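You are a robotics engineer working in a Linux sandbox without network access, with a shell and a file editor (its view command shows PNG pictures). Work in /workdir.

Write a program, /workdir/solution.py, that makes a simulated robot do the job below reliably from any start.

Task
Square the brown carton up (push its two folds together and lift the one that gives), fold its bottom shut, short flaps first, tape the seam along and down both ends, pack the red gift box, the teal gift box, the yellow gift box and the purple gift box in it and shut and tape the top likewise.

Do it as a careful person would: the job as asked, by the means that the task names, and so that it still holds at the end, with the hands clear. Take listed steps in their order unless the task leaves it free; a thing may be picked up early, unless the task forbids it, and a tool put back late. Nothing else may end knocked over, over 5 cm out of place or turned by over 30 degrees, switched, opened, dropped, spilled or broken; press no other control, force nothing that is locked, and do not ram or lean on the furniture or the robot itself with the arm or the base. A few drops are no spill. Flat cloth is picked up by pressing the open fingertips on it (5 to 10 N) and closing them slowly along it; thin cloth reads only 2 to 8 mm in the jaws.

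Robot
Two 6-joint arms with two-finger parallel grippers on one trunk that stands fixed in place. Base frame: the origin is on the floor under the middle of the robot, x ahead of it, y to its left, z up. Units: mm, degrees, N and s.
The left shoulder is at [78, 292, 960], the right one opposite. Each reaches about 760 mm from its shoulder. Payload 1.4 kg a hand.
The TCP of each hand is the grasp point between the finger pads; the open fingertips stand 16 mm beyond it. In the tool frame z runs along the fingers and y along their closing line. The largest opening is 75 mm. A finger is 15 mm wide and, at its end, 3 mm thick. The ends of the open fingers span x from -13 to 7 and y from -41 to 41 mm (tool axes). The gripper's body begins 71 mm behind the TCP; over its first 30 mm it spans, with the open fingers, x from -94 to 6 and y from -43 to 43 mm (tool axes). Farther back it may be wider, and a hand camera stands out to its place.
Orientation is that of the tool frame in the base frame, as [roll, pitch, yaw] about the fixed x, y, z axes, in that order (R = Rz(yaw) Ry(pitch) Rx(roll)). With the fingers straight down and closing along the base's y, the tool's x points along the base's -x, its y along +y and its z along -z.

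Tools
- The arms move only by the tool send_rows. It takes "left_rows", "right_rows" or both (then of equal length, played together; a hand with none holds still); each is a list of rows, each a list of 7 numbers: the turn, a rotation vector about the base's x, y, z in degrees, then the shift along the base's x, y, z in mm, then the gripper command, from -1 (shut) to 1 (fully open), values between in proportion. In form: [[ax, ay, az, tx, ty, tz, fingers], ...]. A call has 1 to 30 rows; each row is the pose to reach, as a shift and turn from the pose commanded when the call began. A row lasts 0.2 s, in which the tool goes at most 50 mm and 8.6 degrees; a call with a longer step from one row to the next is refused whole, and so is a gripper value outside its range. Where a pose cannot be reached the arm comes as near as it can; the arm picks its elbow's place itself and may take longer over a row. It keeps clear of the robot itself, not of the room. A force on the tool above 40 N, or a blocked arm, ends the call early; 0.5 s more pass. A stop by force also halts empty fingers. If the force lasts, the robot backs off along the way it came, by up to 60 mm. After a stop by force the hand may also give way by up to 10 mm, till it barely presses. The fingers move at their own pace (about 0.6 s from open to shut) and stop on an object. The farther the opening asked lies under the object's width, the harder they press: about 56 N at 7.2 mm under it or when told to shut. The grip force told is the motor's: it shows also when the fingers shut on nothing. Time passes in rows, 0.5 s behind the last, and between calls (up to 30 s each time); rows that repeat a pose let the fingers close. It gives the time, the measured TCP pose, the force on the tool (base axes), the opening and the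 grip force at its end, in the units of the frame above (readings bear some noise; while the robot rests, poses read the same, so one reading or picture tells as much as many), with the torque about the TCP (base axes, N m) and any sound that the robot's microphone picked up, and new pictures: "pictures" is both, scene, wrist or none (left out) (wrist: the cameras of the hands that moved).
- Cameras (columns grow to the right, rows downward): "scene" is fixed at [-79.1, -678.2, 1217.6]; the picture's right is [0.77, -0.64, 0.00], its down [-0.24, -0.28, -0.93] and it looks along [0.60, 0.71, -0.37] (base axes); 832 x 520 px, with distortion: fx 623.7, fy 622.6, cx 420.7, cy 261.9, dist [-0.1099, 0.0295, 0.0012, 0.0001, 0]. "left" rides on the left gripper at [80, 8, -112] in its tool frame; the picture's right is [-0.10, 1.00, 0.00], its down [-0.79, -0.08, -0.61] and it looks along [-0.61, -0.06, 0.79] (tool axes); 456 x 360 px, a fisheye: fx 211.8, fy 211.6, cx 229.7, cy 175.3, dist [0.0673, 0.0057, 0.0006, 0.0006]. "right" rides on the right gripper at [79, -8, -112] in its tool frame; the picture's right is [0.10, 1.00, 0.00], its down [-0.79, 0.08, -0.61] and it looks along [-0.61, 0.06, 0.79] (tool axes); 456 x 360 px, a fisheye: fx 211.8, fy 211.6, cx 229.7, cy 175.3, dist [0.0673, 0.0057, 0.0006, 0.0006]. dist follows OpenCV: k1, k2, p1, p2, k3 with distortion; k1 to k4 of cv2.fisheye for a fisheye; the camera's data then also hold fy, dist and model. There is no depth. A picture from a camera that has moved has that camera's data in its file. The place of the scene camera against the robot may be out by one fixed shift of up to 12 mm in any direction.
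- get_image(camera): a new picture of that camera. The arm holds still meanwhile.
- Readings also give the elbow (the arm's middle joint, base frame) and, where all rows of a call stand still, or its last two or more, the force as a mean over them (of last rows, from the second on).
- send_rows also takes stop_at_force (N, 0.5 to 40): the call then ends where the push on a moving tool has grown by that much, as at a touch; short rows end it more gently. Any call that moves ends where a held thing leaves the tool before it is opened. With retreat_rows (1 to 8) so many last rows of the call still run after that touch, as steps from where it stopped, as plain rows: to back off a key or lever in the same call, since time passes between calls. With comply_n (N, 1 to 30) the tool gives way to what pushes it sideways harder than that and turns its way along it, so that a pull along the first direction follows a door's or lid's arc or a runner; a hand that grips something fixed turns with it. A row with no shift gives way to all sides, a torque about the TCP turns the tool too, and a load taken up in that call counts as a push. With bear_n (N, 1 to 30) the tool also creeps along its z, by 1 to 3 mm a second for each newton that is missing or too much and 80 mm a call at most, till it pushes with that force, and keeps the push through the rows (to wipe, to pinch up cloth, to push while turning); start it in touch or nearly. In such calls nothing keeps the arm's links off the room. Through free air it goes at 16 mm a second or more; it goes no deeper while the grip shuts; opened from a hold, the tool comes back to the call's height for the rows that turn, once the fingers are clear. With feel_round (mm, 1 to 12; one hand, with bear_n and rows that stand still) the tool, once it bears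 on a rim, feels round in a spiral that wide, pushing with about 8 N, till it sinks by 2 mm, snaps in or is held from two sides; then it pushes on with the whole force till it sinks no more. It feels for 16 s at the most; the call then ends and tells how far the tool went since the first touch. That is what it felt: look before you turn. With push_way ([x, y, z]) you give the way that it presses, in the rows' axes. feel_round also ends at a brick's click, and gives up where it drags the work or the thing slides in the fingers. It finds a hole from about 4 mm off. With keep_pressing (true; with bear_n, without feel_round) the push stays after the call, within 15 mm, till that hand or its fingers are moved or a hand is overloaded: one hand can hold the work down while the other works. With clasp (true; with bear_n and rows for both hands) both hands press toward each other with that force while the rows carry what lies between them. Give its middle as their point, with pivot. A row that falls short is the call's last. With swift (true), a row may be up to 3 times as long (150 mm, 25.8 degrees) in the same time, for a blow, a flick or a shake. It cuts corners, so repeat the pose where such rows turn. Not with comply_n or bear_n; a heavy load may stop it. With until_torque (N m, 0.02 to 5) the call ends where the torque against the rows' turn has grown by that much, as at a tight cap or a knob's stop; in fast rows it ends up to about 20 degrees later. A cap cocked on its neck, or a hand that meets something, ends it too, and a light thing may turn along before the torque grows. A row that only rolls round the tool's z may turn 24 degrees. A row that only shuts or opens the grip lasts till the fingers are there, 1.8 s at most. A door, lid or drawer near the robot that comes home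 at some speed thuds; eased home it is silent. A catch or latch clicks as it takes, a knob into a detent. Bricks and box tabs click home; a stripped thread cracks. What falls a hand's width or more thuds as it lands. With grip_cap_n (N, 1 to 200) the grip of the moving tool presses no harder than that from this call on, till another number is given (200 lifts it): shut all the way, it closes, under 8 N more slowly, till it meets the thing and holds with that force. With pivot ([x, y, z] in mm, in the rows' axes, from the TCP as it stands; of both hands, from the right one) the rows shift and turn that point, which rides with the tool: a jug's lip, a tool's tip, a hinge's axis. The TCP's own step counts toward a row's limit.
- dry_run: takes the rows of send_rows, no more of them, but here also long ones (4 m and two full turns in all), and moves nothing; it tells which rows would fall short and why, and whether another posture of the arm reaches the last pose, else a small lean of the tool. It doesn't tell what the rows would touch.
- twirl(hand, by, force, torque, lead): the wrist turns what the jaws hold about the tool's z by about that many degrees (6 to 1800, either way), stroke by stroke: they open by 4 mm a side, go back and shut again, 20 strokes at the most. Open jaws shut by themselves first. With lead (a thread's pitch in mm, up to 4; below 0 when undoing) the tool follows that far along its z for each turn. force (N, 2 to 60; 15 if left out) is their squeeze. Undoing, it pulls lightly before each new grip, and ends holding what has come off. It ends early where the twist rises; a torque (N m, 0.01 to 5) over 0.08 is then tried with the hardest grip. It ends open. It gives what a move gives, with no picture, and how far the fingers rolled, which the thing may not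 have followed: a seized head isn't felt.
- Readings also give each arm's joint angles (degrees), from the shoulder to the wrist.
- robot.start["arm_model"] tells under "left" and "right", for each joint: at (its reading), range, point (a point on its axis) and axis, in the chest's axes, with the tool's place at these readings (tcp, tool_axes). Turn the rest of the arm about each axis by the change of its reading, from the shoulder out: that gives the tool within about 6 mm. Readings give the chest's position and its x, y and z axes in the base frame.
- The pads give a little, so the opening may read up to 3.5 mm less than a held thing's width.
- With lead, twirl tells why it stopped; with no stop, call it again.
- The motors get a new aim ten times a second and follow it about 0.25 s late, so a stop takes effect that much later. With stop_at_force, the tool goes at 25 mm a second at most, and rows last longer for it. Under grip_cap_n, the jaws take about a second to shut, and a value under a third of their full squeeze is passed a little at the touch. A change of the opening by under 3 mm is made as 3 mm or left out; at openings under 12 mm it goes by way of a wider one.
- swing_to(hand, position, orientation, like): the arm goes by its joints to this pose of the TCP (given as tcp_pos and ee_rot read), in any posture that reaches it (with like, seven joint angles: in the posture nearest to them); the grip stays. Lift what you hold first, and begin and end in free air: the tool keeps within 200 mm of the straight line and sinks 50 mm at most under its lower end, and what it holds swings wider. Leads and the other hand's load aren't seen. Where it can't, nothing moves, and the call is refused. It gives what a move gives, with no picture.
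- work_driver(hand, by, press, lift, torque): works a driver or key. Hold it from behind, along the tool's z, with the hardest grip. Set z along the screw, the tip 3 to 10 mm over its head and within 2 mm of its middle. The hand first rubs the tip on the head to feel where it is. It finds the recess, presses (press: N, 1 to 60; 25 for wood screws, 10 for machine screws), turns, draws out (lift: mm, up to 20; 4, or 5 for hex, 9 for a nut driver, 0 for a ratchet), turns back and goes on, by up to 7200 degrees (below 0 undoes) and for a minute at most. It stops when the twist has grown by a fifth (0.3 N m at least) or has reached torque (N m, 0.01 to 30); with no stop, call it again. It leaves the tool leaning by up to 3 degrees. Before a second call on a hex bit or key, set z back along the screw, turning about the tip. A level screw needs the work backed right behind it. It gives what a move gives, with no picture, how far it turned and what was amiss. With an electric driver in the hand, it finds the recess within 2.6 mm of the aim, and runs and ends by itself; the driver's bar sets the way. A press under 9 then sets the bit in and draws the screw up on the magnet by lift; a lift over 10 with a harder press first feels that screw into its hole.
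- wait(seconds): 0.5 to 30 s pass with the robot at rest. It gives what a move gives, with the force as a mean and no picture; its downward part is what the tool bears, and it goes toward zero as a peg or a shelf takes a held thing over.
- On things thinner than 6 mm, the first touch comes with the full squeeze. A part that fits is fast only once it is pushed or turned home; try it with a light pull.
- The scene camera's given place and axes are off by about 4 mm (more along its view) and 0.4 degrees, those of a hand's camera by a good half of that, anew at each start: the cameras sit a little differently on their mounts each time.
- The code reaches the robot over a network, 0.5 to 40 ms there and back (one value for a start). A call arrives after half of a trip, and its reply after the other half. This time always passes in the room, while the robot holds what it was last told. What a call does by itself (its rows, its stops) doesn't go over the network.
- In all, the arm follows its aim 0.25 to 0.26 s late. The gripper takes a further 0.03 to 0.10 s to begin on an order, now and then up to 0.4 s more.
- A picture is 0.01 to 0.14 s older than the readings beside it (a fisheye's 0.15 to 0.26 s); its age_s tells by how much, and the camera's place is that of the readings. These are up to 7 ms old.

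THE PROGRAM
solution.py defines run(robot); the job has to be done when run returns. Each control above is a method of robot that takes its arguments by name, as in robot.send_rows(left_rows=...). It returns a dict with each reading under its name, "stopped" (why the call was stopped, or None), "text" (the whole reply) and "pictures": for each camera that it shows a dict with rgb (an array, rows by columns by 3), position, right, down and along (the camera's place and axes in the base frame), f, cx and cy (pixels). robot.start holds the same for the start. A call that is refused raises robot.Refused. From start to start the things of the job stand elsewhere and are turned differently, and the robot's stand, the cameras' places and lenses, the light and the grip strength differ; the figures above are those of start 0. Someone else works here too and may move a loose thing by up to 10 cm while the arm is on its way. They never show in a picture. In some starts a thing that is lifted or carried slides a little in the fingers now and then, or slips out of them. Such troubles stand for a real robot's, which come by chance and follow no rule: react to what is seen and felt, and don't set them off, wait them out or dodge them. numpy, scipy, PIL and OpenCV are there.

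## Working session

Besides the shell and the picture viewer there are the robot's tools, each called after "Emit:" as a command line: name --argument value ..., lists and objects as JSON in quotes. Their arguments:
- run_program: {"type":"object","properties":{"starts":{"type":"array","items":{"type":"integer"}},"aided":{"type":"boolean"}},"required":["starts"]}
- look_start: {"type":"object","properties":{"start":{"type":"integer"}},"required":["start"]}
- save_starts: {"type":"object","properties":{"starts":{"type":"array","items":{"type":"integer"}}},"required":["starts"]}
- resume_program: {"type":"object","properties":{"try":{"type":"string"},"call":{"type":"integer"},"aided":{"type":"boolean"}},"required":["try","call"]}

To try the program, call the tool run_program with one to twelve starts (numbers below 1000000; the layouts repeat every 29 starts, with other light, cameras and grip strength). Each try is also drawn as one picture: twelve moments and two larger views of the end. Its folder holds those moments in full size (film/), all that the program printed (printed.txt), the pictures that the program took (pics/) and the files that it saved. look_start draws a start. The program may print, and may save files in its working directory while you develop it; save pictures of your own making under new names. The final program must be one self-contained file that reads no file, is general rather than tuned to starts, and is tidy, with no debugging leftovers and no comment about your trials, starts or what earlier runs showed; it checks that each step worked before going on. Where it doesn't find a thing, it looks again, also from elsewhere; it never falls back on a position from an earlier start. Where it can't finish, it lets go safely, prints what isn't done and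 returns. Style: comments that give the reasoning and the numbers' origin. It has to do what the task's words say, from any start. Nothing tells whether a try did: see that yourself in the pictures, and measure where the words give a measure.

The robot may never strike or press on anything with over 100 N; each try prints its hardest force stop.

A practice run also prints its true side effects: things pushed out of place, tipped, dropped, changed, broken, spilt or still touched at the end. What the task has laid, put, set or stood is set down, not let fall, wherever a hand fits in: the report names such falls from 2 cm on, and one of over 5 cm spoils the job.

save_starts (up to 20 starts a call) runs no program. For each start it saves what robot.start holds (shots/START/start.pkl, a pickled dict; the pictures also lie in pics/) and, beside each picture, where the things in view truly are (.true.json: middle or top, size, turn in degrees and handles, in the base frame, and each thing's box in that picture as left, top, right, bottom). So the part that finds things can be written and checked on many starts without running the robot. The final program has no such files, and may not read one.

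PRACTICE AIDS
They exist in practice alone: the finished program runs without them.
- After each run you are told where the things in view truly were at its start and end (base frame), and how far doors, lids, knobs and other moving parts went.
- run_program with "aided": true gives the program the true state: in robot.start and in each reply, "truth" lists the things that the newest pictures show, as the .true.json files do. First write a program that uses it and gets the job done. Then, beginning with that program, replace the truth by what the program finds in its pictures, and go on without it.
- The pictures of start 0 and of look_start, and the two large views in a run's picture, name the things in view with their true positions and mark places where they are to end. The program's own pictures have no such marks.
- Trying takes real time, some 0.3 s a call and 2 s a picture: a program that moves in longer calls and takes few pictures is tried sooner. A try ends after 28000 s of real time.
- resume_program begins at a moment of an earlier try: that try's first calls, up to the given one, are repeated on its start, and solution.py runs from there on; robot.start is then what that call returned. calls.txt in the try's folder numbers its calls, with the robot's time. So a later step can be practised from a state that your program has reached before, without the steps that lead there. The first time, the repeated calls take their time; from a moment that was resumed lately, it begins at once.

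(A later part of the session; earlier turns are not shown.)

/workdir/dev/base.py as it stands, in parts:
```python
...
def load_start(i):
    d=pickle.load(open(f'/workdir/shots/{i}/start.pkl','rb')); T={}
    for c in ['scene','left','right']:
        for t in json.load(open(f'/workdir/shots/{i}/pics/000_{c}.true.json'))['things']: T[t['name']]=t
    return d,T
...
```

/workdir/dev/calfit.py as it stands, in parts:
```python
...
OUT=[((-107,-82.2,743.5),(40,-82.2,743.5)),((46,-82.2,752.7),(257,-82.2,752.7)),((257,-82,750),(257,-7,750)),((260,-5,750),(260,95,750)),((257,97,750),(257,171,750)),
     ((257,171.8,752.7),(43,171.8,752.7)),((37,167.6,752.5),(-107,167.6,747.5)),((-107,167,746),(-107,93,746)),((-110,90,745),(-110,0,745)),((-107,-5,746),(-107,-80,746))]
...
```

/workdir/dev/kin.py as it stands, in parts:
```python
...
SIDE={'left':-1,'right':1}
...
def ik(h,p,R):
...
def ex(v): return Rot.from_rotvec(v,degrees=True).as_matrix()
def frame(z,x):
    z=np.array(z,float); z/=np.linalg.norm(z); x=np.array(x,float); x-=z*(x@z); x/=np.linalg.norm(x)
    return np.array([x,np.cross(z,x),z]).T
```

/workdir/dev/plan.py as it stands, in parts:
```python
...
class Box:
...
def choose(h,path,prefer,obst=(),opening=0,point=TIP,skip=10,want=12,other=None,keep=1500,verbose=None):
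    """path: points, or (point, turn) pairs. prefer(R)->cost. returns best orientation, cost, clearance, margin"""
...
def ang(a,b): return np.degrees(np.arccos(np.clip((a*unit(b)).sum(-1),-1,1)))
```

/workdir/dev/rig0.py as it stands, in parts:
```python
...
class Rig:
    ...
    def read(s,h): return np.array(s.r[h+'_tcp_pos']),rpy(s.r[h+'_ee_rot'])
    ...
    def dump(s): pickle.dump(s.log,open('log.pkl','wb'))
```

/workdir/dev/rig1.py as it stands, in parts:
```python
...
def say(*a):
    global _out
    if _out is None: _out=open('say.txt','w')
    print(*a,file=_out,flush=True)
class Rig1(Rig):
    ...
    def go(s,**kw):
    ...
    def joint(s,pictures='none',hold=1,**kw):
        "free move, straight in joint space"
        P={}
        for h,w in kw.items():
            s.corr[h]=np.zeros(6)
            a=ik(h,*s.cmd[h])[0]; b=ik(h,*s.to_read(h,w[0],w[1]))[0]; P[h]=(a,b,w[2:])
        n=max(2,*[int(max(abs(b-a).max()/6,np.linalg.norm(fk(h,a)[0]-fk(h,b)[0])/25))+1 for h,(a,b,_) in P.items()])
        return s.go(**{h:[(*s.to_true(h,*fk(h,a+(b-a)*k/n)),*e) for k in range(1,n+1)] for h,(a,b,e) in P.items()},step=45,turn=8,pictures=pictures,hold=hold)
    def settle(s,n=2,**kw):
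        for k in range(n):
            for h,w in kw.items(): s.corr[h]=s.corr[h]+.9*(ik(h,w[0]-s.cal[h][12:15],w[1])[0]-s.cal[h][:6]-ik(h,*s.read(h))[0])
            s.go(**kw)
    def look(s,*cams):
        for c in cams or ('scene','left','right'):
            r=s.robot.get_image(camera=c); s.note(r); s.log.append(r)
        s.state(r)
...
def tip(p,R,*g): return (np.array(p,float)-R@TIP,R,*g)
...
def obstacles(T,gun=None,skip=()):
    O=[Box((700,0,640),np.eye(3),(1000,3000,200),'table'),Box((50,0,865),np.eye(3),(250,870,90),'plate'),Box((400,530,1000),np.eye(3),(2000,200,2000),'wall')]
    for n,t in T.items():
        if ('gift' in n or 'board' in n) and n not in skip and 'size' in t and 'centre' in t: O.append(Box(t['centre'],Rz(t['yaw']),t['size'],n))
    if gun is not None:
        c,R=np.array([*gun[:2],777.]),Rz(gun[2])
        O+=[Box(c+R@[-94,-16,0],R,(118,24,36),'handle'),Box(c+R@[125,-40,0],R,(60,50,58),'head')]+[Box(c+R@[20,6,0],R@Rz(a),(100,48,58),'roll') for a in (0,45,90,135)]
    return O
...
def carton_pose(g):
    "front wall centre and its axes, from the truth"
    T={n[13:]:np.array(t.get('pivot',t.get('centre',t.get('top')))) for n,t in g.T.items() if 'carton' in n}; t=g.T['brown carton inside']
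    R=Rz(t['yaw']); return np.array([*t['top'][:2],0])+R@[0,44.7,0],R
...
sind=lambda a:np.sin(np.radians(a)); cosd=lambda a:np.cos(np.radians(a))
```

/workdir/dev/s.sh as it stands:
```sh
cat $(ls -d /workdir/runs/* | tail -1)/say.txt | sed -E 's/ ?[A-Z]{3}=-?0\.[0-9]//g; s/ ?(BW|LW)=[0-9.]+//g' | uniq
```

```bash
cd /workdir; cat > solution.py <<'EOF'
import sys; sys.path.insert(0,'/workdir/dev')
from rig1 import *
def run(robot):
    g=Rig1(robot,20); g.n0=24; o=np.array([482.26,-166.78,0]); Rc=Rz(-82); W=lambda u,v,z:o+Rc@[u,v,z]
    T=load_start(20)[1]; O=obstacles(T,(460,-529,-10))
    U=Rc[:,0]; V=Rc[:,1]; g.loc=lambda p:Rc.T@(p-o)
    arc=lambda a,v=-35,out=0:W(110+(150+out)*cosd(a),v,743.5+(150+out)*sind(a))
    pt=np.array([0,-37.5,16]); g.point=dict(g.point,right=pt); tr=lambda p,R,*a:(p-R@pt,R,*a)
    RR=frame(Rc@(-.65,.2,-1),-V)
    sweep=[Box(W(40,0,830),Rc,(440,254,130))]
    RL,*e=choose('left',[W(15,-125,743),W(15,-140,790)],lambda G:ang(G[:,:,2],Rc@(0,.7,-1))**2/100+ang(G[:,:,0],-U)**2/1000,O+sweep,want=8)
    say(Rc.T@RL,e)
    g.joint(left=tip(W(15,-140,810),RL,-1),right=tr(W(270,-35,820),RR,1))
    g.settle(1,left=tip(W(15,-140,770),RL,-1),right=tr(W(270,-35,800),RR,1))
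    g.go(left=tip(W(15,-140,750),RL,-1),right=tr(W(270,-35,741),RR,1),step=10,hold=2)
    g.go(left=tip(W(15,-119,750),RL,-1),step=4)
    g.go(left=tip(W(15,-119,743),RL,-1,-3*Z),step=3)
    g.go(left=tip(W(15,-119,743),RL,-1,-9*Z),step=5)
    g.go(right=tr(W(252,-35,740),RR,1,-3*U),step=4)
    for a in (15,40,60,80,95,105,115):
        g.go(right=tr(arc(a,out=-8)-4*Z*cosd(a),RR,1,-1.5*(U*sind(a)-Z*cosd(a))),step=5,hold=2)
        g.look('right')
    g.look('scene')
    for a in (100,85,70):
        g.go(right=tr(arc(a,out=-8)-4*Z*cosd(a),RR,1),step=8,hold=2); g.look('right')
    g.go(right=tr(arc(70,out=-8)+[0,-30,50],RR,1),left=tip(W(15,-150,790),RL,-1),step=10); g.look('scene')
    g.dump()
EOF
cat > dev/fake.py <<'EOF'
"kinematic stand-in for the robot: checks reach of an experiment script without the simulator"
import sys,importlib.util,os; sys.path.insert(0,'/workdir/dev')
from rig1 import *
import rig0,rig1
rig0.Rig.keep=lambda s:None; rig0.Rig.dump=lambda s:None; rig1._out=sys.stdout
class F:
    def __init__(s):
        s.start=dict(load_start(20)[0]); s.p={h:(np.array(s.start[h+'_tcp_pos']),rpy(s.start[h+'_ee_rot'])) for h in SIDE}; s.r=dict(s.start)
    def send_rows(s,left_rows=None,right_rows=None,**k):
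        r=dict(s.r); r['stopped']=None; r['text']=''
        for h,rows in (('left',left_rows),('right',right_rows)):
            if rows:
                for w in rows:
                    p,R=s.p[h][0]+w[3:6],ex(w[:3])@s.p[h][1]; q,m=ik(h,p,R)
                    if m<0: print('ROW OUT',h,p,q)
                s.p[h]=(p,R); r[h+'_tcp_pos']=list(p); r[h+'_ee_rot']=list(Rot.from_matrix(R).as_euler('xyz',degrees=True)); r[h+'_joint angles']=[q[0],q[1],0,*q[2:]]; r[h+'_opening']=(w[6]+1)*37.5
        s.r=r; return r
    def get_image(s,camera): return {'pictures':s.start['pictures'],'truth':[]}
sp=importlib.util.spec_from_file_location('sol','/workdir/solution.py'); m=importlib.util.module_from_spec(sp); sp.loader.exec_module(m); os.chdir('/tmp'); m.run(F())
EOF
OMP_NUM_THREADS=1 python3 dev/fake.py 2>&1 | cut -c1-140 | grep -v '^ *$' | tail -30
```

```text
25 0.0 l(15,-140,810) F[ 0. -0. -0.] o0 r(270,-35,820) F[-0. -0.  0.] o75  
26 0.0 l(12,-141,734) F[ 0. -0.  0.] o0 r(269,-36,782) F[-0. -0. -0.] o75  
27 0.0 l(11,-141,714) F[ 0. -0. -0.] o0 r(268,-38,724) F[-0. -0.  0.] o75  
28 0.0 l(11,-120,714) F[-0. -0. -0.] o0  
29 0.0 l(0,-128,688) F[ 0. -0. -0.] o0  
30 0.0 l(-24,-144,651) F[ 0.  0. -0.] o0  
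31 0.0 r(230,-43,726) F[-0. -0.  0.] o75  
32 0.0 r(242,-37,764) F[-0.  0.  0.] o75  
34 0.0 r(211,-37,819) F[0. 0. 0.] o75  
36 0.0 r(172,-36,851) F[-0.  0.  0.] o75  
38 0.0 r(126,-36,868) F[-0.  0.  0.] o75  
40 0.0 r(90,-37,870) F[0. 0. 0.] o75  
42 0.0 r(66,-38,866) F[ 0. -0. -0.] o75  
44 0.0 r(44,-38,857) F[ 0. -0. -0.] o75  
47 0.0 r(85,-35,867) F[0. 0. 0.] o75  
49 0.0 r(122,-35,868) F[0. 0. 0.] o75  
51 0.0 r(159,-35,858) F[0. 0. 0.] o75  
Traceback (most recent call last):
  File "/workdir/dev/fake.py", line 19, in <module>
    sp=importlib.util.spec_from_file_location('sol','/workdir/solution.py'); m=importlib.util.module_from_spec(sp); sp.loader.exec_module(m)
  File "/workdir/solution.py", line 26, in run
    g.go(right=tr(arc(70,out=-8)+[0,-30,50],RR,1),left=tip(W(15,-150,790),RL,-1),step=10); g.look('scene')
    ~~~~^^^^^^^^^^^^^^^^^^^^^^^^^^^^^^^^^^^^^^^^^^^^^^^^^^^^^^^^^^^^^^^^^^^^^^^^^^^^^^^^^
  File "/workdir/dev/rig1.py", line 42, in go
    kw[h]=[(*s.to_read(h,w[0],w[1],*w[3:]),*w[2:3]) for w in v]
             ~~~~~~~~~^^^^^^^^^^^^^^^^^^^^
  File "/workdir/dev/rig1.py", line 35, in to_read
    if m<1: raise Exception(f'unreachable {h} {np.array(p)} {q} {m}')
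            ^^^^^^^^^^^^^^^^^^^^^^^^^^^^^^^^^^^^^^^^^^^^^^^^^^^^^^^^^
Exception: unreachable right [ 463.87 -336.42  960.6 ] [-17.53  44.82  56.24  82.63  54.62 -18.97] -0.4670686486346227
```

```bash
cd /workdir; python3 - <<'EOF'
s=open('solution.py').read()
s=s.replace("""    g.settle(1,left=tip(W(15,-140,770),RL,-1),right=tr(W(270,-35,800),RR,1))
""","""    A=dict(left=tip(W(15,-140,770),RL,-1),right=tr(W(270,-35,800),RR,1)); g.go(**A,step=15); g.settle(1,**A)
""")
s=s.replace("""    for a in (15,40,60,80,95,105,115):
""","""    R0=RR; R1,*e=choose('right',[arc(a) for a in (60,90,115)],lambda G:ang(G[:,:,2],Rc@(-1,.3,-1))**2/100+ang(G[:,:,0],-V)**2/400,O,opening=75,point=pt); say(Rc.T@R1,e)
    for a in (15,40,60,80,95,105,115):
        RR=ex(rv(R1@R0.T)*min(1,(a-15)/45))@R0
""")
open('solution.py','w').write(s)
EOF
OMP_NUM_THREADS=1 python3 dev/fake.py 2>&1 | cut -c1-140 | grep -v '^ *$' | tail -30
```

```text
29 0.0 l(15,-119,750) F[-0. -0. -0.] o0  
30 0.0 l(5,-126,723) F[-0. -0. -0.] o0  
31 0.0 l(-16,-142,686) F[ 0. -0. -0.] o0  
32 0.0 r(232,-39,743) F[-0. -0. -0.] o75  
[[-0.14 -0.76 -0.64]
 [-0.97 -0.03  0.25]
 [-0.21  0.65 -0.73]] [np.float64(0.7108733605978961), np.float64(99.0), np.float64(13.726414538583171)]
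33 0.0 r(243,-35,781) F[-0. -0. -0.] o75  
35 0.0 r(212,-36,837) F[-0. -0. -0.] o75  
37 0.0 r(173,-36,869) F[-0. -0. -0.] o75  
39 0.0 r(126,-37,886) F[-0. -0. -0.] o75  
41 0.0 r(90,-37,887) F[ 0.  0. -0.] o75  
43 0.0 r(67,-37,882) F[-0. -0. -0.] o75  
45 0.0 r(44,-38,874) F[-0. -0. -0.] o75  
48 0.0 r(85,-35,884) F[ 0. -0.  0.] o75  
50 0.0 r(122,-35,885) F[-0. -0. -0.] o75  
52 0.0 r(159,-35,876) F[ 0.  0. -0.] o75  
Traceback (most recent call last):
  File "/workdir/dev/fake.py", line 19, in <module>
    sp=importlib.util.spec_from_file_location('sol','/workdir/solution.py'); m=importlib.util.module_from_spec(sp); sp.loader.exec_module(m)
  File "/workdir/solution.py", line 28, in run
    g.go(right=tr(arc(70,out=-8)+[0,-30,50],RR,1),left=tip(W(15,-150,790),RL,-1),step=10); g.look('scene')
    ~~~~^^^^^^^^^^^^^^^^^^^^^^^^^^^^^^^^^^^^^^^^^^^^^^^^^^^^^^^^^^^^^^^^^^^^^^^^^^^^^^^^^
  File "/workdir/dev/rig1.py", line 42, in go
    kw[h]=[(*s.to_read(h,w[0],w[1],*w[3:]),*w[2:3]) for w in v]
             ~~~~~~~~~^^^^^^^^^^^^^^^^^^^^
  File "/workdir/dev/rig1.py", line 35, in to_read
    if m<1: raise Exception(f'unreachable {h} {np.array(p)} {q} {m}')
            ^^^^^^^^^^^^^^^^^^^^^^^^^^^^^^^^^^^^^^^^^^^^^^^^^^^^^^^^^
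Exception: unreachable right [ 462.16 -341.39  963.09] [-21.27  43.26  57.45  84.76  45.75 -23.02] 0.9000614425677043
```

```bash
cd /workdir; sed -i 's/arc(70,out=-8)+\[0,-30,50\]/arc(70,out=-8)+[-20,-60,20]/' solution.py; OMP_NUM_THREADS=1 python3 dev/fake.py 2>&1 | cut -c1-140 | grep -v '^ *$' | tail -1
```

```text
54 0.0 l(15,-150,790) F[ 0. -0. -0.] o0 r(215,-63,897) F[-0. -0. -0.] o75  
```

Emit:
resume_program --try "021_start20" --call 23 --aided true

```text
start 20: the program ran to its end; ended at 116 s after 31 calls; force stops 0; side effects: none; picture: runs/022_start20/film.png
truly, at the start (base frame, mm): red gift box middle [485.0, 70.0, 786.0], turned 89.0 degrees; brown carton inside top [358.0, -156.0, 818.0], turned -84.0 degrees; teal gift box middle [492.0, 170.0, 786.0], turned 82.0 degrees; yellow gift box middle [385.0, 77.0, 786.0], turned 84.0 degrees; purple gift box middle [393.0, 177.0, 786.0], turned 91.0 degrees; brown carton left bottom flap middle [314.0, -126.0, 748.0], turned to 0.0 degrees (shut 90.0, open 0.0); brown carton front bottom flap middle [314.0, -161.0, 742.0], turned to 0.0 degrees (shut 90.0, open 0.0); brown carton left wall middle [399.0, -117.0, 748.0], turned to 2.0 degrees (shut 90.0, open 0.0); brown carton back bottom flap middle [331.0, -310.0, 751.0], turned to 0.0 degrees (shut 90.0, open 0.0); brown carton back wall middle [419.0, -301.0, 751.0], turned to 178.0 degrees (shut 90.0, open 0.0); brown carton right bottom flap middle [338.0, -345.0, 744.0], turned to -0.0 degrees (shut 90.0, open 0.0); brown carton left top flap middle [483.0, -107.0, 748.0], turned to 0.0 degrees (shut 90.0, open 0.0); brown carton front top flap middle [491.0, -142.0, 742.0], turned to 0.0 degrees (shut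 90.0, open 0.0); brown carton right wall middle [423.0, -336.0, 744.0], turned to 2.0 degrees (shut 90.0, open 0.0); gift board middle [439.0, 123.0, 744.0], turned 86.0 degrees; brown carton back top flap middle [507.0, -291.0, 751.0], turned to 0.0 degrees (shut 90.0, open 0.0)
truly, at the end (base frame, mm): brown carton middle [483.0, -164.0, 742.0], turned -84.0 degrees; red gift box middle [485.0, 70.0, 786.0], turned 89.0 degrees; brown carton inside top [438.0, -169.0, 819.0], turned -84.0 degrees; teal gift box middle [492.0, 170.0, 786.0], turned 82.0 degrees; yellow gift box middle [385.0, 77.0, 786.0], turned 84.0 degrees; purple gift box middle [393.0, 177.0, 786.0], turned 91.0 degrees; brown carton front bottom flap middle [394.0, -174.0, 742.0], turned to -0.1 degrees (shut 90.0, open 0.0); brown carton left bottom flap middle [394.0, -139.0, 748.0], turned to 0.0 degrees (shut 90.0, open 0.0); brown carton back bottom flap middle [411.0, -323.0, 751.0], turned to 0.0 degrees (shut 90.0, open 0.0); brown carton left wall middle [479.0, -129.0, 748.0], turned to 2.0 degrees (shut 90.0, open 0.0); brown carton right bottom flap middle [419.0, -358.0, 744.0], turned to -0.0 degrees (shut 90.0, open 0.0); brown carton back wall middle [500.0, -313.0, 751.0], turned to 178.0 degrees (shut 90.0, open 0.0); brown carton right wall middle [504.0, -348.0, 744.0], turned to 2.0 degrees (shut 90.0, open 0.0); red tape gun middle [459.0, -533.0, 777.0], turned -11.0 degrees; brown carton right top flap middle [588.0, -339.0, 744.0], turned to -0.0 degrees (shut 90.0, open 0.0); brown carton back top flap middle [588.0, -303.0, 751.0], turned to 0.0 degrees (shut 90.0, open 0.0)
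truly, parts that move: brown carton left bottom flap turns from 90 (shut) to 0 (open) degrees: 0 at the start, 0 to 0 on the way, 0 at the end; brown carton front bottom flap turns from 90 (shut) to 0 (open) degrees: 0 at the start, -0.1 to 0.1 on the way, -0.1 at the end; brown carton left wall turns from 90 (shut) to 0 (open) degrees: 2 at the start, 2 to 2 on the way, 2 at the end; brown carton back bottom flap turns from 90 (shut) to 0 (open) degrees: 0 at the start, 0 to 0 on the way, 0 at the end; brown carton back wall turns from 90 (shut) to 0 (open) degrees: 178 at the start, 178 to 178 on the way, 178 at the end; brown carton right bottom flap turns from 90 (shut) to 0 (open) degrees: -0 at the start, -0 to -0 on the way, -0 at the end; brown carton left top flap turns from 90 (shut) to 0 (open) degrees: 0 at the start, 0 to 0 on the way, 0 at the end; brown carton front top flap turns from 90 (shut) to 0 (open) degrees: 0 at the start, 0 to 0 on the way, 0 at the end
```

```bash
cd /workdir; sh dev/s.sh | cut -c1-130; python3 dev/mont.py L film 0 999 4 420
```

```text
[[-0.96 -0.12  0.25]
 [ 0.07  0.76  0.65]
 [-0.27  0.64 -0.72]] [np.float64(2.9173245586295757), np.float64(6.901843823737163), np.float64(12.773336167745867)]
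25 73.6 l(16,-138,820) F[ 1.   0.5 -0.9] o0 r(267,-32,825) F[-0.4  0.3 -1.2] o75  
26 75.1 l(17,-139,782) F[ 1.7  0.2 -1.4] o0 r(268,-33,808) F[-0.   0.4 -2.1] o75  
27 76.0 l(14,-139,770) F[ 0.7  0.9 -0.8] o0 r(269,-35,801) F[-0.3  0.3 -2.2] o75  
28 78.2 l(13,-140,750) F[ 1.   0.8 -0.9] o0 r(264,-29,769) F[  0.9   1.1 -10.2] o75  
29 80.1 l(13,-121,749) F[ 0.7  0.8 -1.4] o0  
30 82.8 l(12,-121,748) F[ 2.3  0.2 -5.5] o0  
31 85.3 l(12,-122,746) F[  2.    0.5 -11.3] o0  
32 87.8 r(240,-32,757) F[ 0.   2.3 -7.2] o75  
[[-0.14 -0.76 -0.64]
 [-0.97 -0.03  0.25]
 [-0.21  0.65 -0.73]] [np.float64(0.7108733605978961), np.float64(99.0), np.float64(13.726414538583171)]
33 90.9 r(241,-37,775) F[-0.1 -1.   0. ] o75  
    RW=2.0 [ 485 -167  742]y-83.0t0
35 94.5 r(212,-36,829) F[ 0.1 -0.4  0.1] o75  
    RW=2.0 [ 485 -167  742]y-83.0t0
37 97.6 r(174,-35,863) F[ 0.3 -0.3  0. ] o75  
    RW=2.0 [ 485 -167  742]y-83.0t0
39 100.7 r(128,-36,880) F[ 0.   0.1 -0.3] o75  
    RW=2.0 [ 485 -167  742]y-83.0t0
41 103.2 r(92,-35,882) F[ 0.1 -0.2 -0.4] o75  
    RW=2.0 [ 485 -167  742]y-83.0t0
43 105.2 r(67,-35,878) F[-0.2 -0.6 -0.5] o75  
    RW=2.0 [ 486 -167  742]y-83.0t0
45 107.1 r(44,-35,870) F[-0.3 -0.6 -0.3] o75  
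    RW=2.0 [ 486 -167  742]y-83.0t0
48 109.2 r(84,-33,882) F[-0.1 -0.2 -1.1] o75  
    RW=2.0 [ 486 -167  742]y-83.0t0
50 111.1 r(121,-33,882) F[-0.3 -0.2 -0.5] o75  
    RW=2.0 [ 486 -167  742]y-83.0t0
52 113.1 r(157,-33,874) F[-0.3  0.1 -1.2] o75  
    RW=2.0 [ 486 -167  742]y-83.0t0
54 116.0 l(11,-150,780) F[-0.4  0.8  0.6] o0 r(212,-61,896) F[-0.3 -0.4 -1.2] o75  
    RW=2.0 [ 483 -164  742]y-84.0t0
/workdir/runs/022_start20 12
```

View /workdir/dev/z.png

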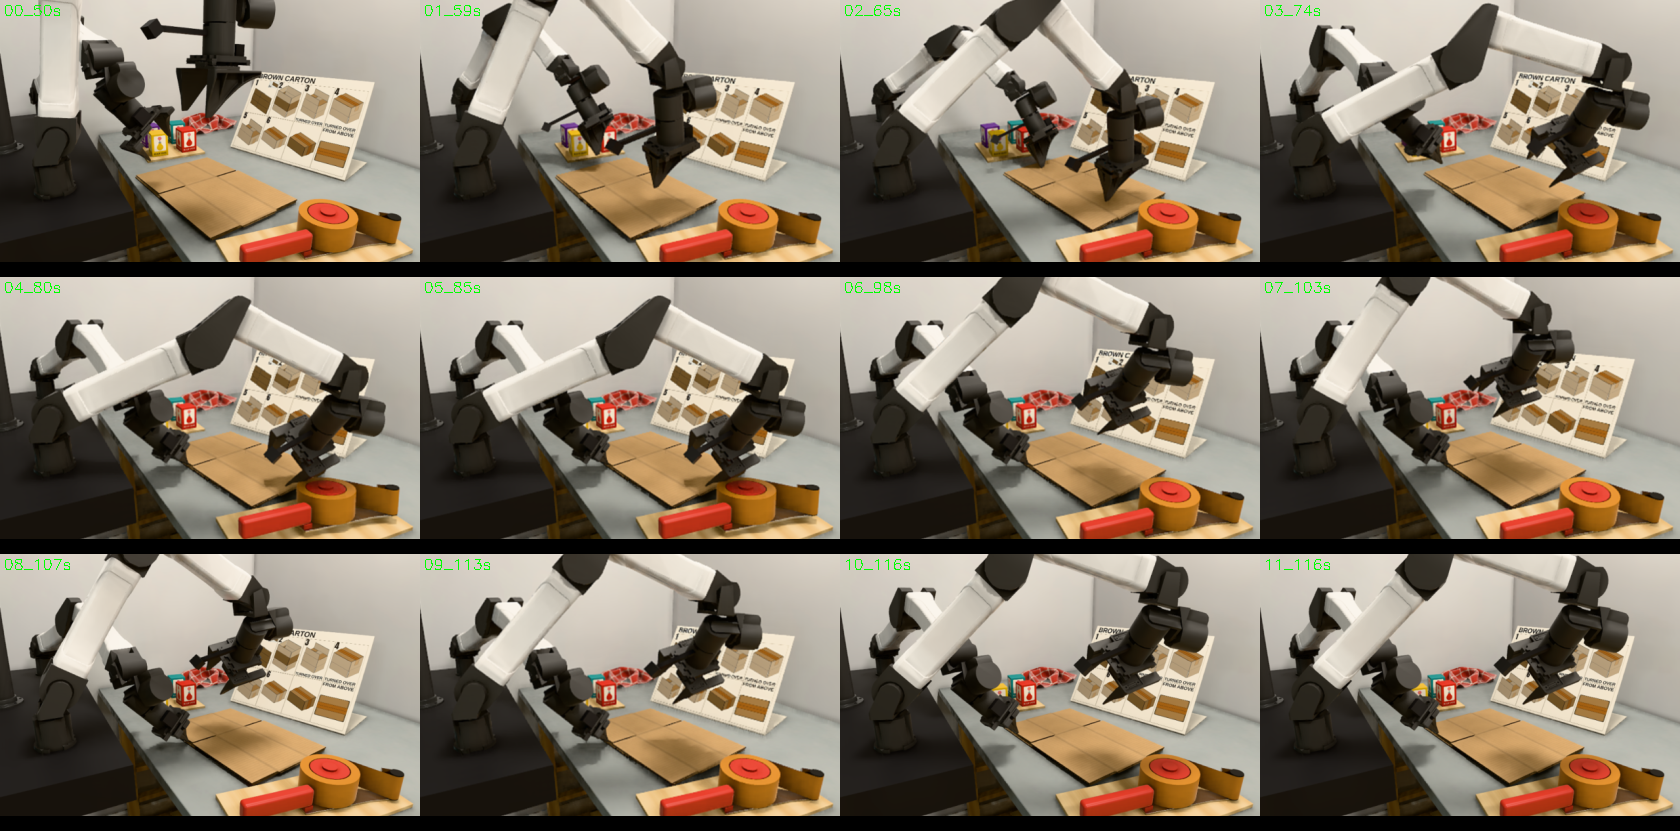

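```bash
cd /workdir; python3 - <<'EOF'
s=open('solution.py').read()
s=s.replace("""    U=Rc[:,0]; V=Rc[:,1]; g.loc""","""    RL=frame((.4,-.5,-1),(-1,0,0)); RR=frame((.2,.1,-1),(-1,0,0))
    g.go(left=tip(W(-50,-20,749),RL,-1,-5*Z),right=tip(W(200,-20,752),RR,-1,-5*Z),step=10)
    o=o+[-5,55,0]
    g.go(left=tip(W(-50,-20,749),RL,-1,-5*Z+[0,2,0]),right=tip(W(200,-20,752),RR,-1,-5*Z+[0,2,0]),step=8)
    g.go(left=tip(W(-50,-20,749),RL,-1),right=tip(W(200,-20,752),RR,-1),step=8)
    g.go(left=tip(W(-50,-20,820),RL,-1),right=tip(W(200,-20,820),RR,-1),step=15); g.look('scene')
    o,Rc=carton_pose(g); say(o,Rc[:,0])
    U=Rc[:,0]; V=Rc[:,1]; g.loc""").replace('g.n0=24','g.n0=23')
open('solution.py','w').write(s)
EOF
```

```text
(no output)
```

Emit:
resume_program --try "021_start20" --call 23 --aided true

```text
start 20: the program ran to its end; ended at 123 s after 36 calls; force stops 0; side effects: none; picture: runs/023_start20/film.png
truly, at the start (base frame, mm): red gift box middle [485.0, 70.0, 786.0], turned 89.0 degrees; brown carton inside top [358.0, -156.0, 818.0], turned -84.0 degrees; teal gift box middle [492.0, 170.0, 786.0], turned 82.0 degrees; yellow gift box middle [385.0, 77.0, 786.0], turned 84.0 degrees; purple gift box middle [393.0, 177.0, 786.0], turned 91.0 degrees; brown carton left bottom flap middle [314.0, -126.0, 748.0], turned to 0.0 degrees (shut 90.0, open 0.0); brown carton front bottom flap middle [314.0, -161.0, 742.0], turned to 0.0 degrees (shut 90.0, open 0.0); brown carton left wall middle [399.0, -117.0, 748.0], turned to 2.0 degrees (shut 90.0, open 0.0); brown carton back bottom flap middle [331.0, -310.0, 751.0], turned to 0.0 degrees (shut 90.0, open 0.0); brown carton back wall middle [419.0, -301.0, 751.0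], turned to 178.0 degrees (shut 90.0, open 0.0); brown carton right bottom flap middle [338.0, -345.0, 744.0], turned to -0.0 degrees (shut 90.0, open 0.0); brown carton left top flap middle [483.0, -107.0, 748.0], turned to 0.0 degrees (shut 90.0, open 0.0); brown carton front top flap middle [491.0, -142.0, 742.0], turned to 0.0 degrees (shut 90.0, open 0.0); brown carton right wall middle [423.0, -336.0, 744.0], turned to 2.0 degrees (shut 90.0, open 0.0); gift board middle [439.0, 123.0, 744.0], turned 86.0 degrees; brown carton back top flap middle [507.0, -291.0, 751.0], turned to 0.0 degrees (shut 90.0, open 0.0)
truly, at the end (base frame, mm): brown carton middle [487.0, -127.0, 742.0], turned -83.0 degrees; red gift box middle [485.0, 70.0, 786.0], turned 89.0 degrees; brown carton inside top [443.0, -132.0, 819.0], turned -83.0 degrees; teal gift box middle [492.0, 170.0, 786.0], turned 82.0 degrees; yellow gift box middle [385.0, 77.0, 786.0], turned 84.0 degrees; purple gift box middle [393.0, 177.0, 786.0], turned 91.0 degrees; brown carton front bottom flap middle [399.0, -138.0, 742.0], turned to -0.1 degrees (shut 90.0, open 0.0); brown carton left bottom flap middle [394.0, -67.0, 808.0], turned to 0.3 degrees (shut 90.0, open 0.0); brown carton back bottom flap middle [409.0, -219.0, 871.0], turned to 0.0 degrees (shut 90.0, open 0.0); brown carton right bottom flap middle [422.0, -288.0, 805.0], turned to -0.0 degrees (shut 90.0, open 0.0); brown carton back wall middle [498.0, -207.0, 871.0], turned to 123.0 degrees (shut 90.0, open 0.0); brown carton right wall middle [507.0, -278.0, 806.0], turned to 57.0 degrees (shut 90.0, open 0.0); brown carton left wall middle [478.0, -56.0, 808.0], turned to 57.0 degrees (shut 90.0, open 0.0); brown carton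 right top flap middle [591.0, -267.0, 805.0], turned to -0.0 degrees (shut 90.0, open 0.0); brown carton back top flap middle [586.0, -196.0, 871.0], turned to 0.0 degrees (shut 90.0, open 0.0); red tape gun middle [460.0, -529.0, 777.0], turned -10.0 degrees
truly, parts that move: brown carton left bottom flap turns from 90 (shut) to 0 (open) degrees: 0 at the start, 0 to 0.4 on the way, 0.3 at the end; brown carton front bottom flap turns from 90 (shut) to 0 (open) degrees: 0 at the start, -0.1 to 0.1 on the way, -0.1 at the end; brown carton left wall turns from 90 (shut) to 0 (open) degrees: 2 at the start, 2 to 116.4 on the way, 57 at the end; brown carton back bottom flap turns from 90 (shut) to 0 (open) degrees: 0 at the start, 0 to 0 on the way, 0 at the end; brown carton back wall turns from 90 (shut) to 0 (open) degrees: 178 at the start, 63.6 to 178 on the way, 123 at the end; brown carton right bottom flap turns from 90 (shut) to 0 (open) degrees: -0 at the start, -0 to -0 on the way, -0 at the end; brown carton left top flap turns from 90 (shut) to 0 (open) degrees: 0 at the start, 0 to 0 on the way, 0 at the end; brown carton front top flap turns from 90 (shut) to 0 (open) degrees: 0 at the start, 0 to 0.1 on the way, 0.1 at the end
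```

```bash
cd /workdir; sh dev/s.sh | cut -c1-130; python3 dev/mont.py L film 0 999 4 420
```

```text
24 70.8 l(446,-103,750) F[ 1.7 -4.5 -9.7] o0 r(482,-363,755) F[ 1.1  0.2 -6.8] o0  
25 73.3 l(448,-60,750) F[-0.1  0.8 -6.2] o0 r(485,-316,755) F[ 0.6  3.2 -6.6] o0  
26 75.4 l(449,-63,752) F[ 0.2 -1.3 -1.7] o0 r(486,-315,756) F[ 0.4  0.6 -2. ] o0  
27 77.1 l(450,-64,821) F[-0.2 -0.4 -0.4] o0 r(486,-312,820) F[0.1 0.2 0.2] o0  
    RW=2.0 [ 484 -130  742]y-82.0t0
[ 484.26 -129.78    0.  ] [ 0.14 -0.99  0.  ]
[[-0.98 -0.17  0.13]
 [-0.05  0.76  0.65]
 [-0.21  0.63 -0.75]] [np.float64(1.1244093214611728), np.float64(7.005221588021941), np.float64(13.73181968379302)]
29 82.2 l(17,-140,820) F[ 0.8  1.  -1.1] o0 r(267,-32,825) F[-0.3  0.2 -1.1] o75  
30 83.5 l(18,-139,782) F[ 1.   0.9 -1.4] o0 r(267,-33,807) F[-0.1  0.4 -1.8] o75  
31 84.4 l(12,-139,768) F[ 0.4  0.8 -0.6] o0 r(269,-35,800) F[-0.2  0.  -1.5] o75  
32 86.5 l(13,-140,751) F[ 1.   0.8 -1.2] o0 r(269,-35,746) F[-0.   0.6 -3.2] o75  
33 88.5 l(13,-122,750) F[ 1.2  0.6 -1.8] o0  
34 91.0 l(13,-121,747) F[ 1.7  0.9 -5.5] o0  
35 93.3 l(13,-123,745) F[  1.4   1.3 -11. ] o0  
36 95.8 r(257,-35,746) F[-0.7  3.6 -4.1] o75  
[[-0.14 -0.72 -0.68]
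 [-0.98 -0.    0.21]
 [-0.15  0.7  -0.7 ]] [np.float64(0.3782108770680797), np.float64(99.0), np.float64(13.636584365453103)]
37 98.8 r(256,-35,767) F[-0.7  1.1  2.1] o75  
    RW=9.8 [ 488 -130  742]y-83.0t0
39 102.3 r(232,-33,824) F[-0.8  2.6  1.1] o75  
    RW=33.4 [ 489 -129  742]y-83.0t0
41 105.2 r(187,-33,857) F[-0.3  1.9  1. ] o75  
    RW=55.3 [ 489 -128  742]y-82.0t0
43 108.3 r(140,-33,877) F[-0.4  2.5  0.1] o75  
    RW=77.3 [ 489 -128  742]y-82.0t0
45 110.8 r(102,-32,880) F[-0.7  1.7 -0.3] o75  
    RW=94.4 [ 489 -128  742]y-82.0t0
47 112.8 r(75,-33,877) F[-0.3  1.4 -0.6] o75  
    RW=106.0 [ 489 -128  742]y-82.0t0
49 114.7 r(52,-33,870) F[-0.3  0.8 -0.9] o75  
    RW=116.4 [ 489 -128  742]y-82.0t0
    RW=116.4 [ 489 -128  742]y-82.0t0 [ 792 -147  873]y-74.0t0
52 116.8 r(86,-33,881) F[-0.7 -0.1 -0.2] o75  
    RW=101.6 [ 489 -128  742]y-82.0t0 [ 792 -147  873]y-74.0t0
54 118.8 r(124,-33,882) F[-0.3  0.3 -0.5] o75  
    RW=86.0 [ 489 -128  742]y-82.0t0
56 120.7 r(159,-34,873) F[-0.1  0.4 -0.6] o75  
    RW=70.5 [ 489 -128  742]y-82.0t0
58 123.4 l(10,-149,780) F[-0.3  0.5  0.6] o0 r(213,-62,896) F[-0.5 -0.2 -1.2] o75  
    RW=57.0 [ 487 -127  742]y-83.0t0
/workdir/runs/023_start20 12
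```

```bash
cd /workdir
cat > solution.py <<'EOF'
import sys; sys.path.insert(0,'/workdir/dev')
from rig1 import *
def run(robot):
    g=Rig1(robot,20); g.n0=49; o=np.array([487,-128.5,0]); Rc=Rz(-82); W=lambda u,v,z:o+Rc@[u,v,z]
    U=Rc[:,0]; V=Rc[:,1]; g.loc=lambda p:Rc.T@(p-o)
    arc=lambda a,v=-35,out=0:W(110+(150+out)*cosd(a),v,743.5+(150+out)*sind(a))
    pt=np.array([0,-37.5,16]); g.point=dict(g.point,right=pt); tr=lambda p,R,*a:(p-R@pt,R,*a)
    RR=Rc@frame((-.68,.21,-.7),(-.14,-.98,-.15))
    def to(a0,a1,F=0):
        g.go(right=[tr(arc(a,out=-8)-4*Z*cosd(a),RR,1,-F*(U*sind(a)-Z*cosd(a))) for a in np.linspace(a0,a1,max(2,int(abs(a1-a0)/8)))],step=12,hold=2); g.look('right')
    g.r=robot.wait(seconds=20); g.log.append(g.r); g.look('right')
    to(115,45); g.r=robot.wait(seconds=10); g.log.append(g.r); g.look('right')
    to(45,135,1.5); to(135,60)
    to(60,150,1.5); to(150,70)
    to(70,165,2); to(165,70)
    g.dump()
EOF
```

```text
(no output)
```

Emit:
resume_program --try "023_start20" --call 49 --aided true

```text
start 20: the program ran to its end; ended at 182 s after 18 calls; force stops 0; side effects: none; picture: runs/024_start20/film.png
truly, at the start (base frame, mm): red gift box middle [485.0, 70.0, 786.0], turned 89.0 degrees; brown carton inside top [358.0, -156.0, 818.0], turned -84.0 degrees; teal gift box middle [492.0, 170.0, 786.0], turned 82.0 degrees; yellow gift box middle [385.0, 77.0, 786.0], turned 84.0 degrees; purple gift box middle [393.0, 177.0, 786.0], turned 91.0 degrees; brown carton left bottom flap middle [314.0, -126.0, 748.0], turned to 0.0 degrees (shut 90.0, open 0.0); brown carton front bottom flap middle [314.0, -161.0, 742.0], turned to 0.0 degrees (shut 90.0, open 0.0); brown carton left wall middle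 [399.0, -117.0, 748.0], turned to 2.0 degrees (shut 90.0, open 0.0); brown carton back bottom flap middle [331.0, -310.0, 751.0], turned to 0.0 degrees (shut 90.0, open 0.0); brown carton back wall middle [419.0, -301.0, 751.0], turned to 178.0 degrees (shut 90.0, open 0.0); brown carton right bottom flap middle [338.0, -345.0, 744.0], turned to -0.0 degrees (shut 90.0, open 0.0); brown carton left top flap middle [483.0, -107.0, 748.0], turned to 0.0 degrees (shut 90.0, open 0.0); brown carton front top flap middle [491.0, -142.0, 742.0], turned to 0.0 degrees (shut 90.0, open 0.0); brown carton right wall middle [423.0, -336.0, 744.0], turned to 2.0 degrees (shut 90.0, open 0.0); gift board middle [439.0, 123.0, 744.0], turned 86.0 degrees; brown carton back top flap middle [507.0, -291.0, 751.0], turned to 0.0 degrees (shut 90.0, open 0.0)
truly, at the end (base frame, mm): brown carton middle [503.0, -72.0, 742.0], turned -81.0 degrees; red gift box middle [476.0, 149.0, 786.0], turned 100.0 degrees; brown carton inside top [459.0, -78.0, 818.0], turned -81.0 degrees; yellow gift box middle [384.0, 132.0, 786.0], turned 101.0 degrees; purple gift box middle [386.0, 199.0, 786.0], turned 97.0 degrees; brown carton front bottom flap middle [415.0, -85.0, 742.0], turned to 0.5 degrees (shut 90.0, open 0.0); brown carton right bottom flap middle [436.0, -192.0, 818.0], turned to 1.5 degrees (shut 90.0, open 0.0); brown carton right wall middle [520.0, -180.0, 819.0], turned to 91.4 degrees (shut 90.0, open 0.0); brown carton back bottom flap middle [415.0, -81.0, 895.0], turned to 0.0 degrees (shut 90.0, open 0.0); brown carton left bottom flap middle [402.0, 28.0, 819.0], turned to 0.7 degrees (shut 90.0, open 0.0); brown carton right top flap middle [604.0, -168.0, 819.0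], turned to -0.0 degrees (shut 90.0, open 0.0); brown carton back wall middle [503.0, -68.0, 895.0], turned to 88.6 degrees (shut 90.0, open 0.0); brown carton left wall middle [486.0, 41.0, 819.0], turned to 91.4 degrees (shut 90.0, open 0.0); brown carton front top flap middle [591.0, -58.0, 742.0], turned to 0.1 degrees (shut 90.0, open 0.0); brown carton back top flap middle [590.0, -55.0, 895.0], turned to -0.0 degrees (shut 90.0, open 0.0); brown carton left top flap middle [570.0, 53.0, 819.0], turned to 1.3 degrees (shut 90.0, open 0.0)
truly, parts that move: brown carton left bottom flap turns from 90 (shut) to 0 (open) degrees: 0 at the start, 0 to 0.7 on the way, 0.7 at the end; brown carton front bottom flap turns from 90 (shut) to 0 (open) degrees: 0 at the start, -0.1 to 0.5 on the way, 0.5 at the end; brown carton left wall turns from 90 (shut) to 0 (open) degrees: 2 at the start, 2 to 135 on the way, 91.4 at the end; brown carton back bottom flap turns from 90 (shut) to 0 (open) degrees: 0 at the start, 0 to 0 on the way, 0 at the end; brown carton back wall turns from 90 (shut) to 0 (open) degrees: 178 at the start, 45 to 178 on the way, 88.6 at the end; brown carton right bottom flap turns from 90 (shut) to 0 (open) degrees: -0 at the start, -0 to 2.3 on the way, 1.5 at the end; brown carton left top flap turns from 90 (shut) to 0 (open) degrees: 0 at the start, 0 to 1.3 on the way, 1.3 at the end; brown carton front top flap turns from 90 (shut) to 0 (open) degrees: 0 at the start, 0 to 0.1 on the way, 0.1 at the end
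```

```bash
cd /workdir; sh dev/s.sh | cut -c1-130; python3 dev/mont.py L film 0 999 4 420
```

```text
    RW=116.6 [ 489 -128  742]y-82.0t0
52 140.5 r(201,-37,847) F[ 0.1 -0.8 -0.4] o75  
    RW=67.7 [ 489 -128  742]y-82.0t0
56 156.2 r(9,-38,851) F[ 0.7  2.1 -2.7] o75  
    RW=135.0 [ 489 -127  742]y-82.0t0
58 160.9 r(174,-38,869) F[ 0.1 -0.6 -0.1] o75  
    RW=82.8 [ 489 -127  742]y-82.0t0
60 166.1 r(0,-35,849) F[  4.   12.2 -15.3] o75  
    RW=135.0 [ 492 -120  742]y-81.0t0
62 170.8 r(152,-38,880) F[ 0.6 -0.3 -0.4] o75  
    RW=88.7 [ 492 -120  742]y-81.0t0
64 175.9 r(-38,-18,844) F[  3.6  10.  -19. ] o74  
    RBF=2.3 RW=135.0 [506 -72 742]y-80.0t0
66 181.6 r(151,-38,879) F[ 0.3 -0.7  0.3] o75  
    LTF=1.3 RBF=1.5 RW=91.4 [503 -72 742]y-81.0t0
/workdir/runs/024_start20 12
```

```bash
cd /workdir
python3 - <<'EOF'
import pickle,glob
L=pickle.load(open('/workdir/runs/024_start20/log.pkl','rb'))
for r in L[::-1]:
    if r.get('truth'):
        for t in r['truth'][:30]: print(t)
        break
L=pickle.load(open('/workdir/runs/023_start20/log.pkl','rb'))
S={}
for r in L:
    for t in r.get('truth',[]): S[t['name']]=t
print(S.keys())
for n in S:
    if 'card' in n or 'tape' in n or n=='brown carton': print(S[n])
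EOF
cat dev/gunkin.py dev/gs.py
```

```text
{'name': 'brown carton', 'centre': [503.0, -72.0, 742.0], 'size': [220.0, 101.0, 4.0], 'yaw': -81.0, 'tilt': 0, 'foot_top_z': [740.0, 743.0]}
{'name': 'red gift box', 'centre': [476.0, 149.0, 786.0], 'size': [54.0, 54.0, 76.0], 'yaw': 100.0, 'tilt': 0, 'foot_top_z': [748.0, 824.0]}
{'name': 'brown carton inside', 'top': [459.0, -78.0, 818.0], 'size': [208.0, 138.0], 'yaw': -81.0}
{'name': 'teal gift box', 'centre': [486.0, 207.0, 786.0], 'size': [54.0, 54.0, 76.0], 'yaw': 90.0, 'tilt': 0, 'foot_top_z': [748.0, 824.0]}
{'name': 'yellow gift box', 'centre': [384.0, 132.0, 786.0], 'size': [54.0, 54.0, 76.0], 'yaw': 101.0, 'tilt': 0, 'foot_top_z': [748.0, 824.0]}
{'name': 'purple gift box', 'centre': [386.0, 199.0, 786.0], 'size': [54.0, 54.0, 76.0], 'yaw': 97.0, 'tilt': 0, 'foot_top_z': [748.0, 824.0]}
{'name': 'brown carton front bottom flap', 'centre': [415.0, -85.0, 742.0], 'handles': [[381.0, -54.0, 742.0]], 'moves': 'turns', 'axis': [-0.15, 0.99, 0.0], 'pivot': [453.0, -79.0, 742.0], 'now': 0.5, 'shut_open': [90.0, 0.0]}
{'name': 'brown carton right bottom flap', 'centre': [436.0, -192.0, 818.0], 'handles': [[406.0, -196.0, 794.0]], 'moves': 'turns', 'axis': [0.0, -0.02, -1.0], 'pivot': [473.0, -187.0, 819.0], 'now': 1.5, 'shut_open': [90.0, 0.0]}
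{'name': 'brown carton right wall', 'centre': [520.0, -180.0, 819.0], 'moves': 'turns', 'axis': [-0.99, -0.15, 0.0], 'pivot': [520.0, -181.0, 743.0], 'now': 91.4, 'shut_open': [90.0, 0.0]}
{'name': 'brown carton back bottom flap', 'centre': [415.0, -81.0, 895.0], 'handles': [[391.0, -121.0, 895.0]], 'moves': 'turns', 'axis': [0.15, -0.99, 0.0], 'pivot': [452.0, -76.0, 895.0], 'now': 0.0, 'shut_open': [90.0, 0.0]}
{'name': 'brown carton left bottom flap', 'centre': [402.0, 28.0, 819.0], 'handles': [[373.0, 23.0, 843.0]], 'moves': 'turns', 'axis': [0.0, 0.02, 1.0], 'pivot': [440.0, 34.0, 819.0], 'now': 0.7, 'shut_open': [90.0, 0.0]}
{'name': 'brown carton right top flap', 'centre': [604.0, -168.0, 819.0], 'handles': [[633.0, -163.0, 819.0]], 'moves': 'turns', 'axis': [0.0, 0.02, 1.0], 'pivot': [566.0, -173.0, 819.0], 'now': -0.0, 'shut_open': [90.0, 0.0]}
{'name': 'brown carton back wall', 'centre': [503.0, -68.0, 895.0], 'moves': 'turns', 'axis': [-0.99, -0.15, 0.0], 'pivot': [519.0, -177.0, 893.0], 'now': 88.6, 'shut_open': [90.0, 0.0]}
{'name': 'brown carton left wall', 'centre': [486.0, 41.0, 819.0], 'moves': 'turns', 'axis': [-0.99, -0.15, 0.0], 'pivot': [486.0, 41.0, 894.0], 'now': 91.4, 'shut_open': [90.0, 0.0]}
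{'name': 'brown carton back top flap', 'centre': [590.0, -55.0, 895.0], 'handles': [[620.0, -50.0, 895.0]], 'moves': 'turns', 'axis': [-0.15, 0.99, 0.0], 'pivot': [553.0, -60.0, 895.0], 'now': -0.0, 'shut_open': [90.0, 0.0]}
{'name': 'brown carton left top flap', 'centre': [570.0, 53.0, 819.0], 'handles': [[600.0, 56.0, 819.0]], 'moves': 'turns', 'axis': [0.0, -0.02, -1.0], 'pivot': [532.0, 48.0, 819.0], 'now': 1.3, 'shut_open': [90.0, 0.0]}
dict_keys(['brown carton', 'red gift box', 'brown carton inside', 'teal gift box', 'yellow gift box', 'purple gift box', 'brown carton left wall', 'brown carton right wall', 'brown carton back wall', 'brown carton right bottom flap', 'brown carton left bottom flap', 'brown carton back bottom flap', 'brown carton front bottom flap', 'brown carton left top flap', 'brown carton right top flap', 'brown carton back top flap', 'red tape gun', 'brown carton front top flap', 'gift board', 'carton leaflet'])
{'name': 'brown carton', 'centre': [487.0, -127.0, 742.0], 'size': [220.0, 101.0, 4.0], 'yaw': -83.0, 'tilt': 0, 'foot_top_z': [740.0, 744.0]}
{'name': 'red tape gun', 'centre': [460.0, -529.0, 777.0], 'size': [307.0, 125.0, 58.0], 'yaw': -10.0, 'tilt': 0, 'foot_top_z': [748.0, 806.0], 'handles': [[365.0, -529.0, 777.0]]}
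from rig1 import *
def grasp(beta,typ,x=-62):
    cb,sb=np.cos(np.radians(beta)),np.sin(np.radians(beta))
    return frame((sb,0,-cb),typ*np.array([cb,0,sb])),np.array([x,-17,-6.])-[141,-50,0]
def tool(G,P,d,n,al):
    Rt,pt=G; c,s=np.cos(np.radians(al)),np.sin(np.radians(al)); X=-(d*c+n*s); Y=n*c-d*s; Rg=np.array([X,Y,np.cross(X,Y)]).T
    return P+Rg@pt,Rg@Rt
from gunkin import *
O=obstacles({})
K=[(-123,-55,-3),(-123,0,-3),(-110,13,5),(0,13,30),(110,13,58),(123,0,58),(123,-55,60),(123,-55,25)]
def score(G,c,az,H,h='right'):
    d=Rz(az)[:,0]; W=[tool(G,np.array([*c,H+z])+d*t,d,Z,90-ph) for t,z,ph in K]
    C,r,q,m=body(h,np.array([w[0] for w in W]),np.array([w[1] for w in W]),20); return min(m.min(),clearance(C,r,O).min())
for typ,betas in ((-1,(0,20,35,50)),(1,(-20,0,20))):
  for beta in betas:
    G=grasp(beta,typ); print('type',typ,'beta',beta)
    for cy in (-100,-200):
      row=[]
      for cx in (400,450,500,550,600):
        s=[(min(score(G,(cx,cy),az,921),score(G,(cx,cy),az,845)),az) for az in range(0,360,10)]; ok=[a for m,a in s if m>4]
        row.append(f'{cx}:{max(s)[0]:.0f}@{max(s)[1]}'+(f'[{ok[0]}-{ok[-1]}]' if ok else ''))
      print('  ',cy,*row)
```

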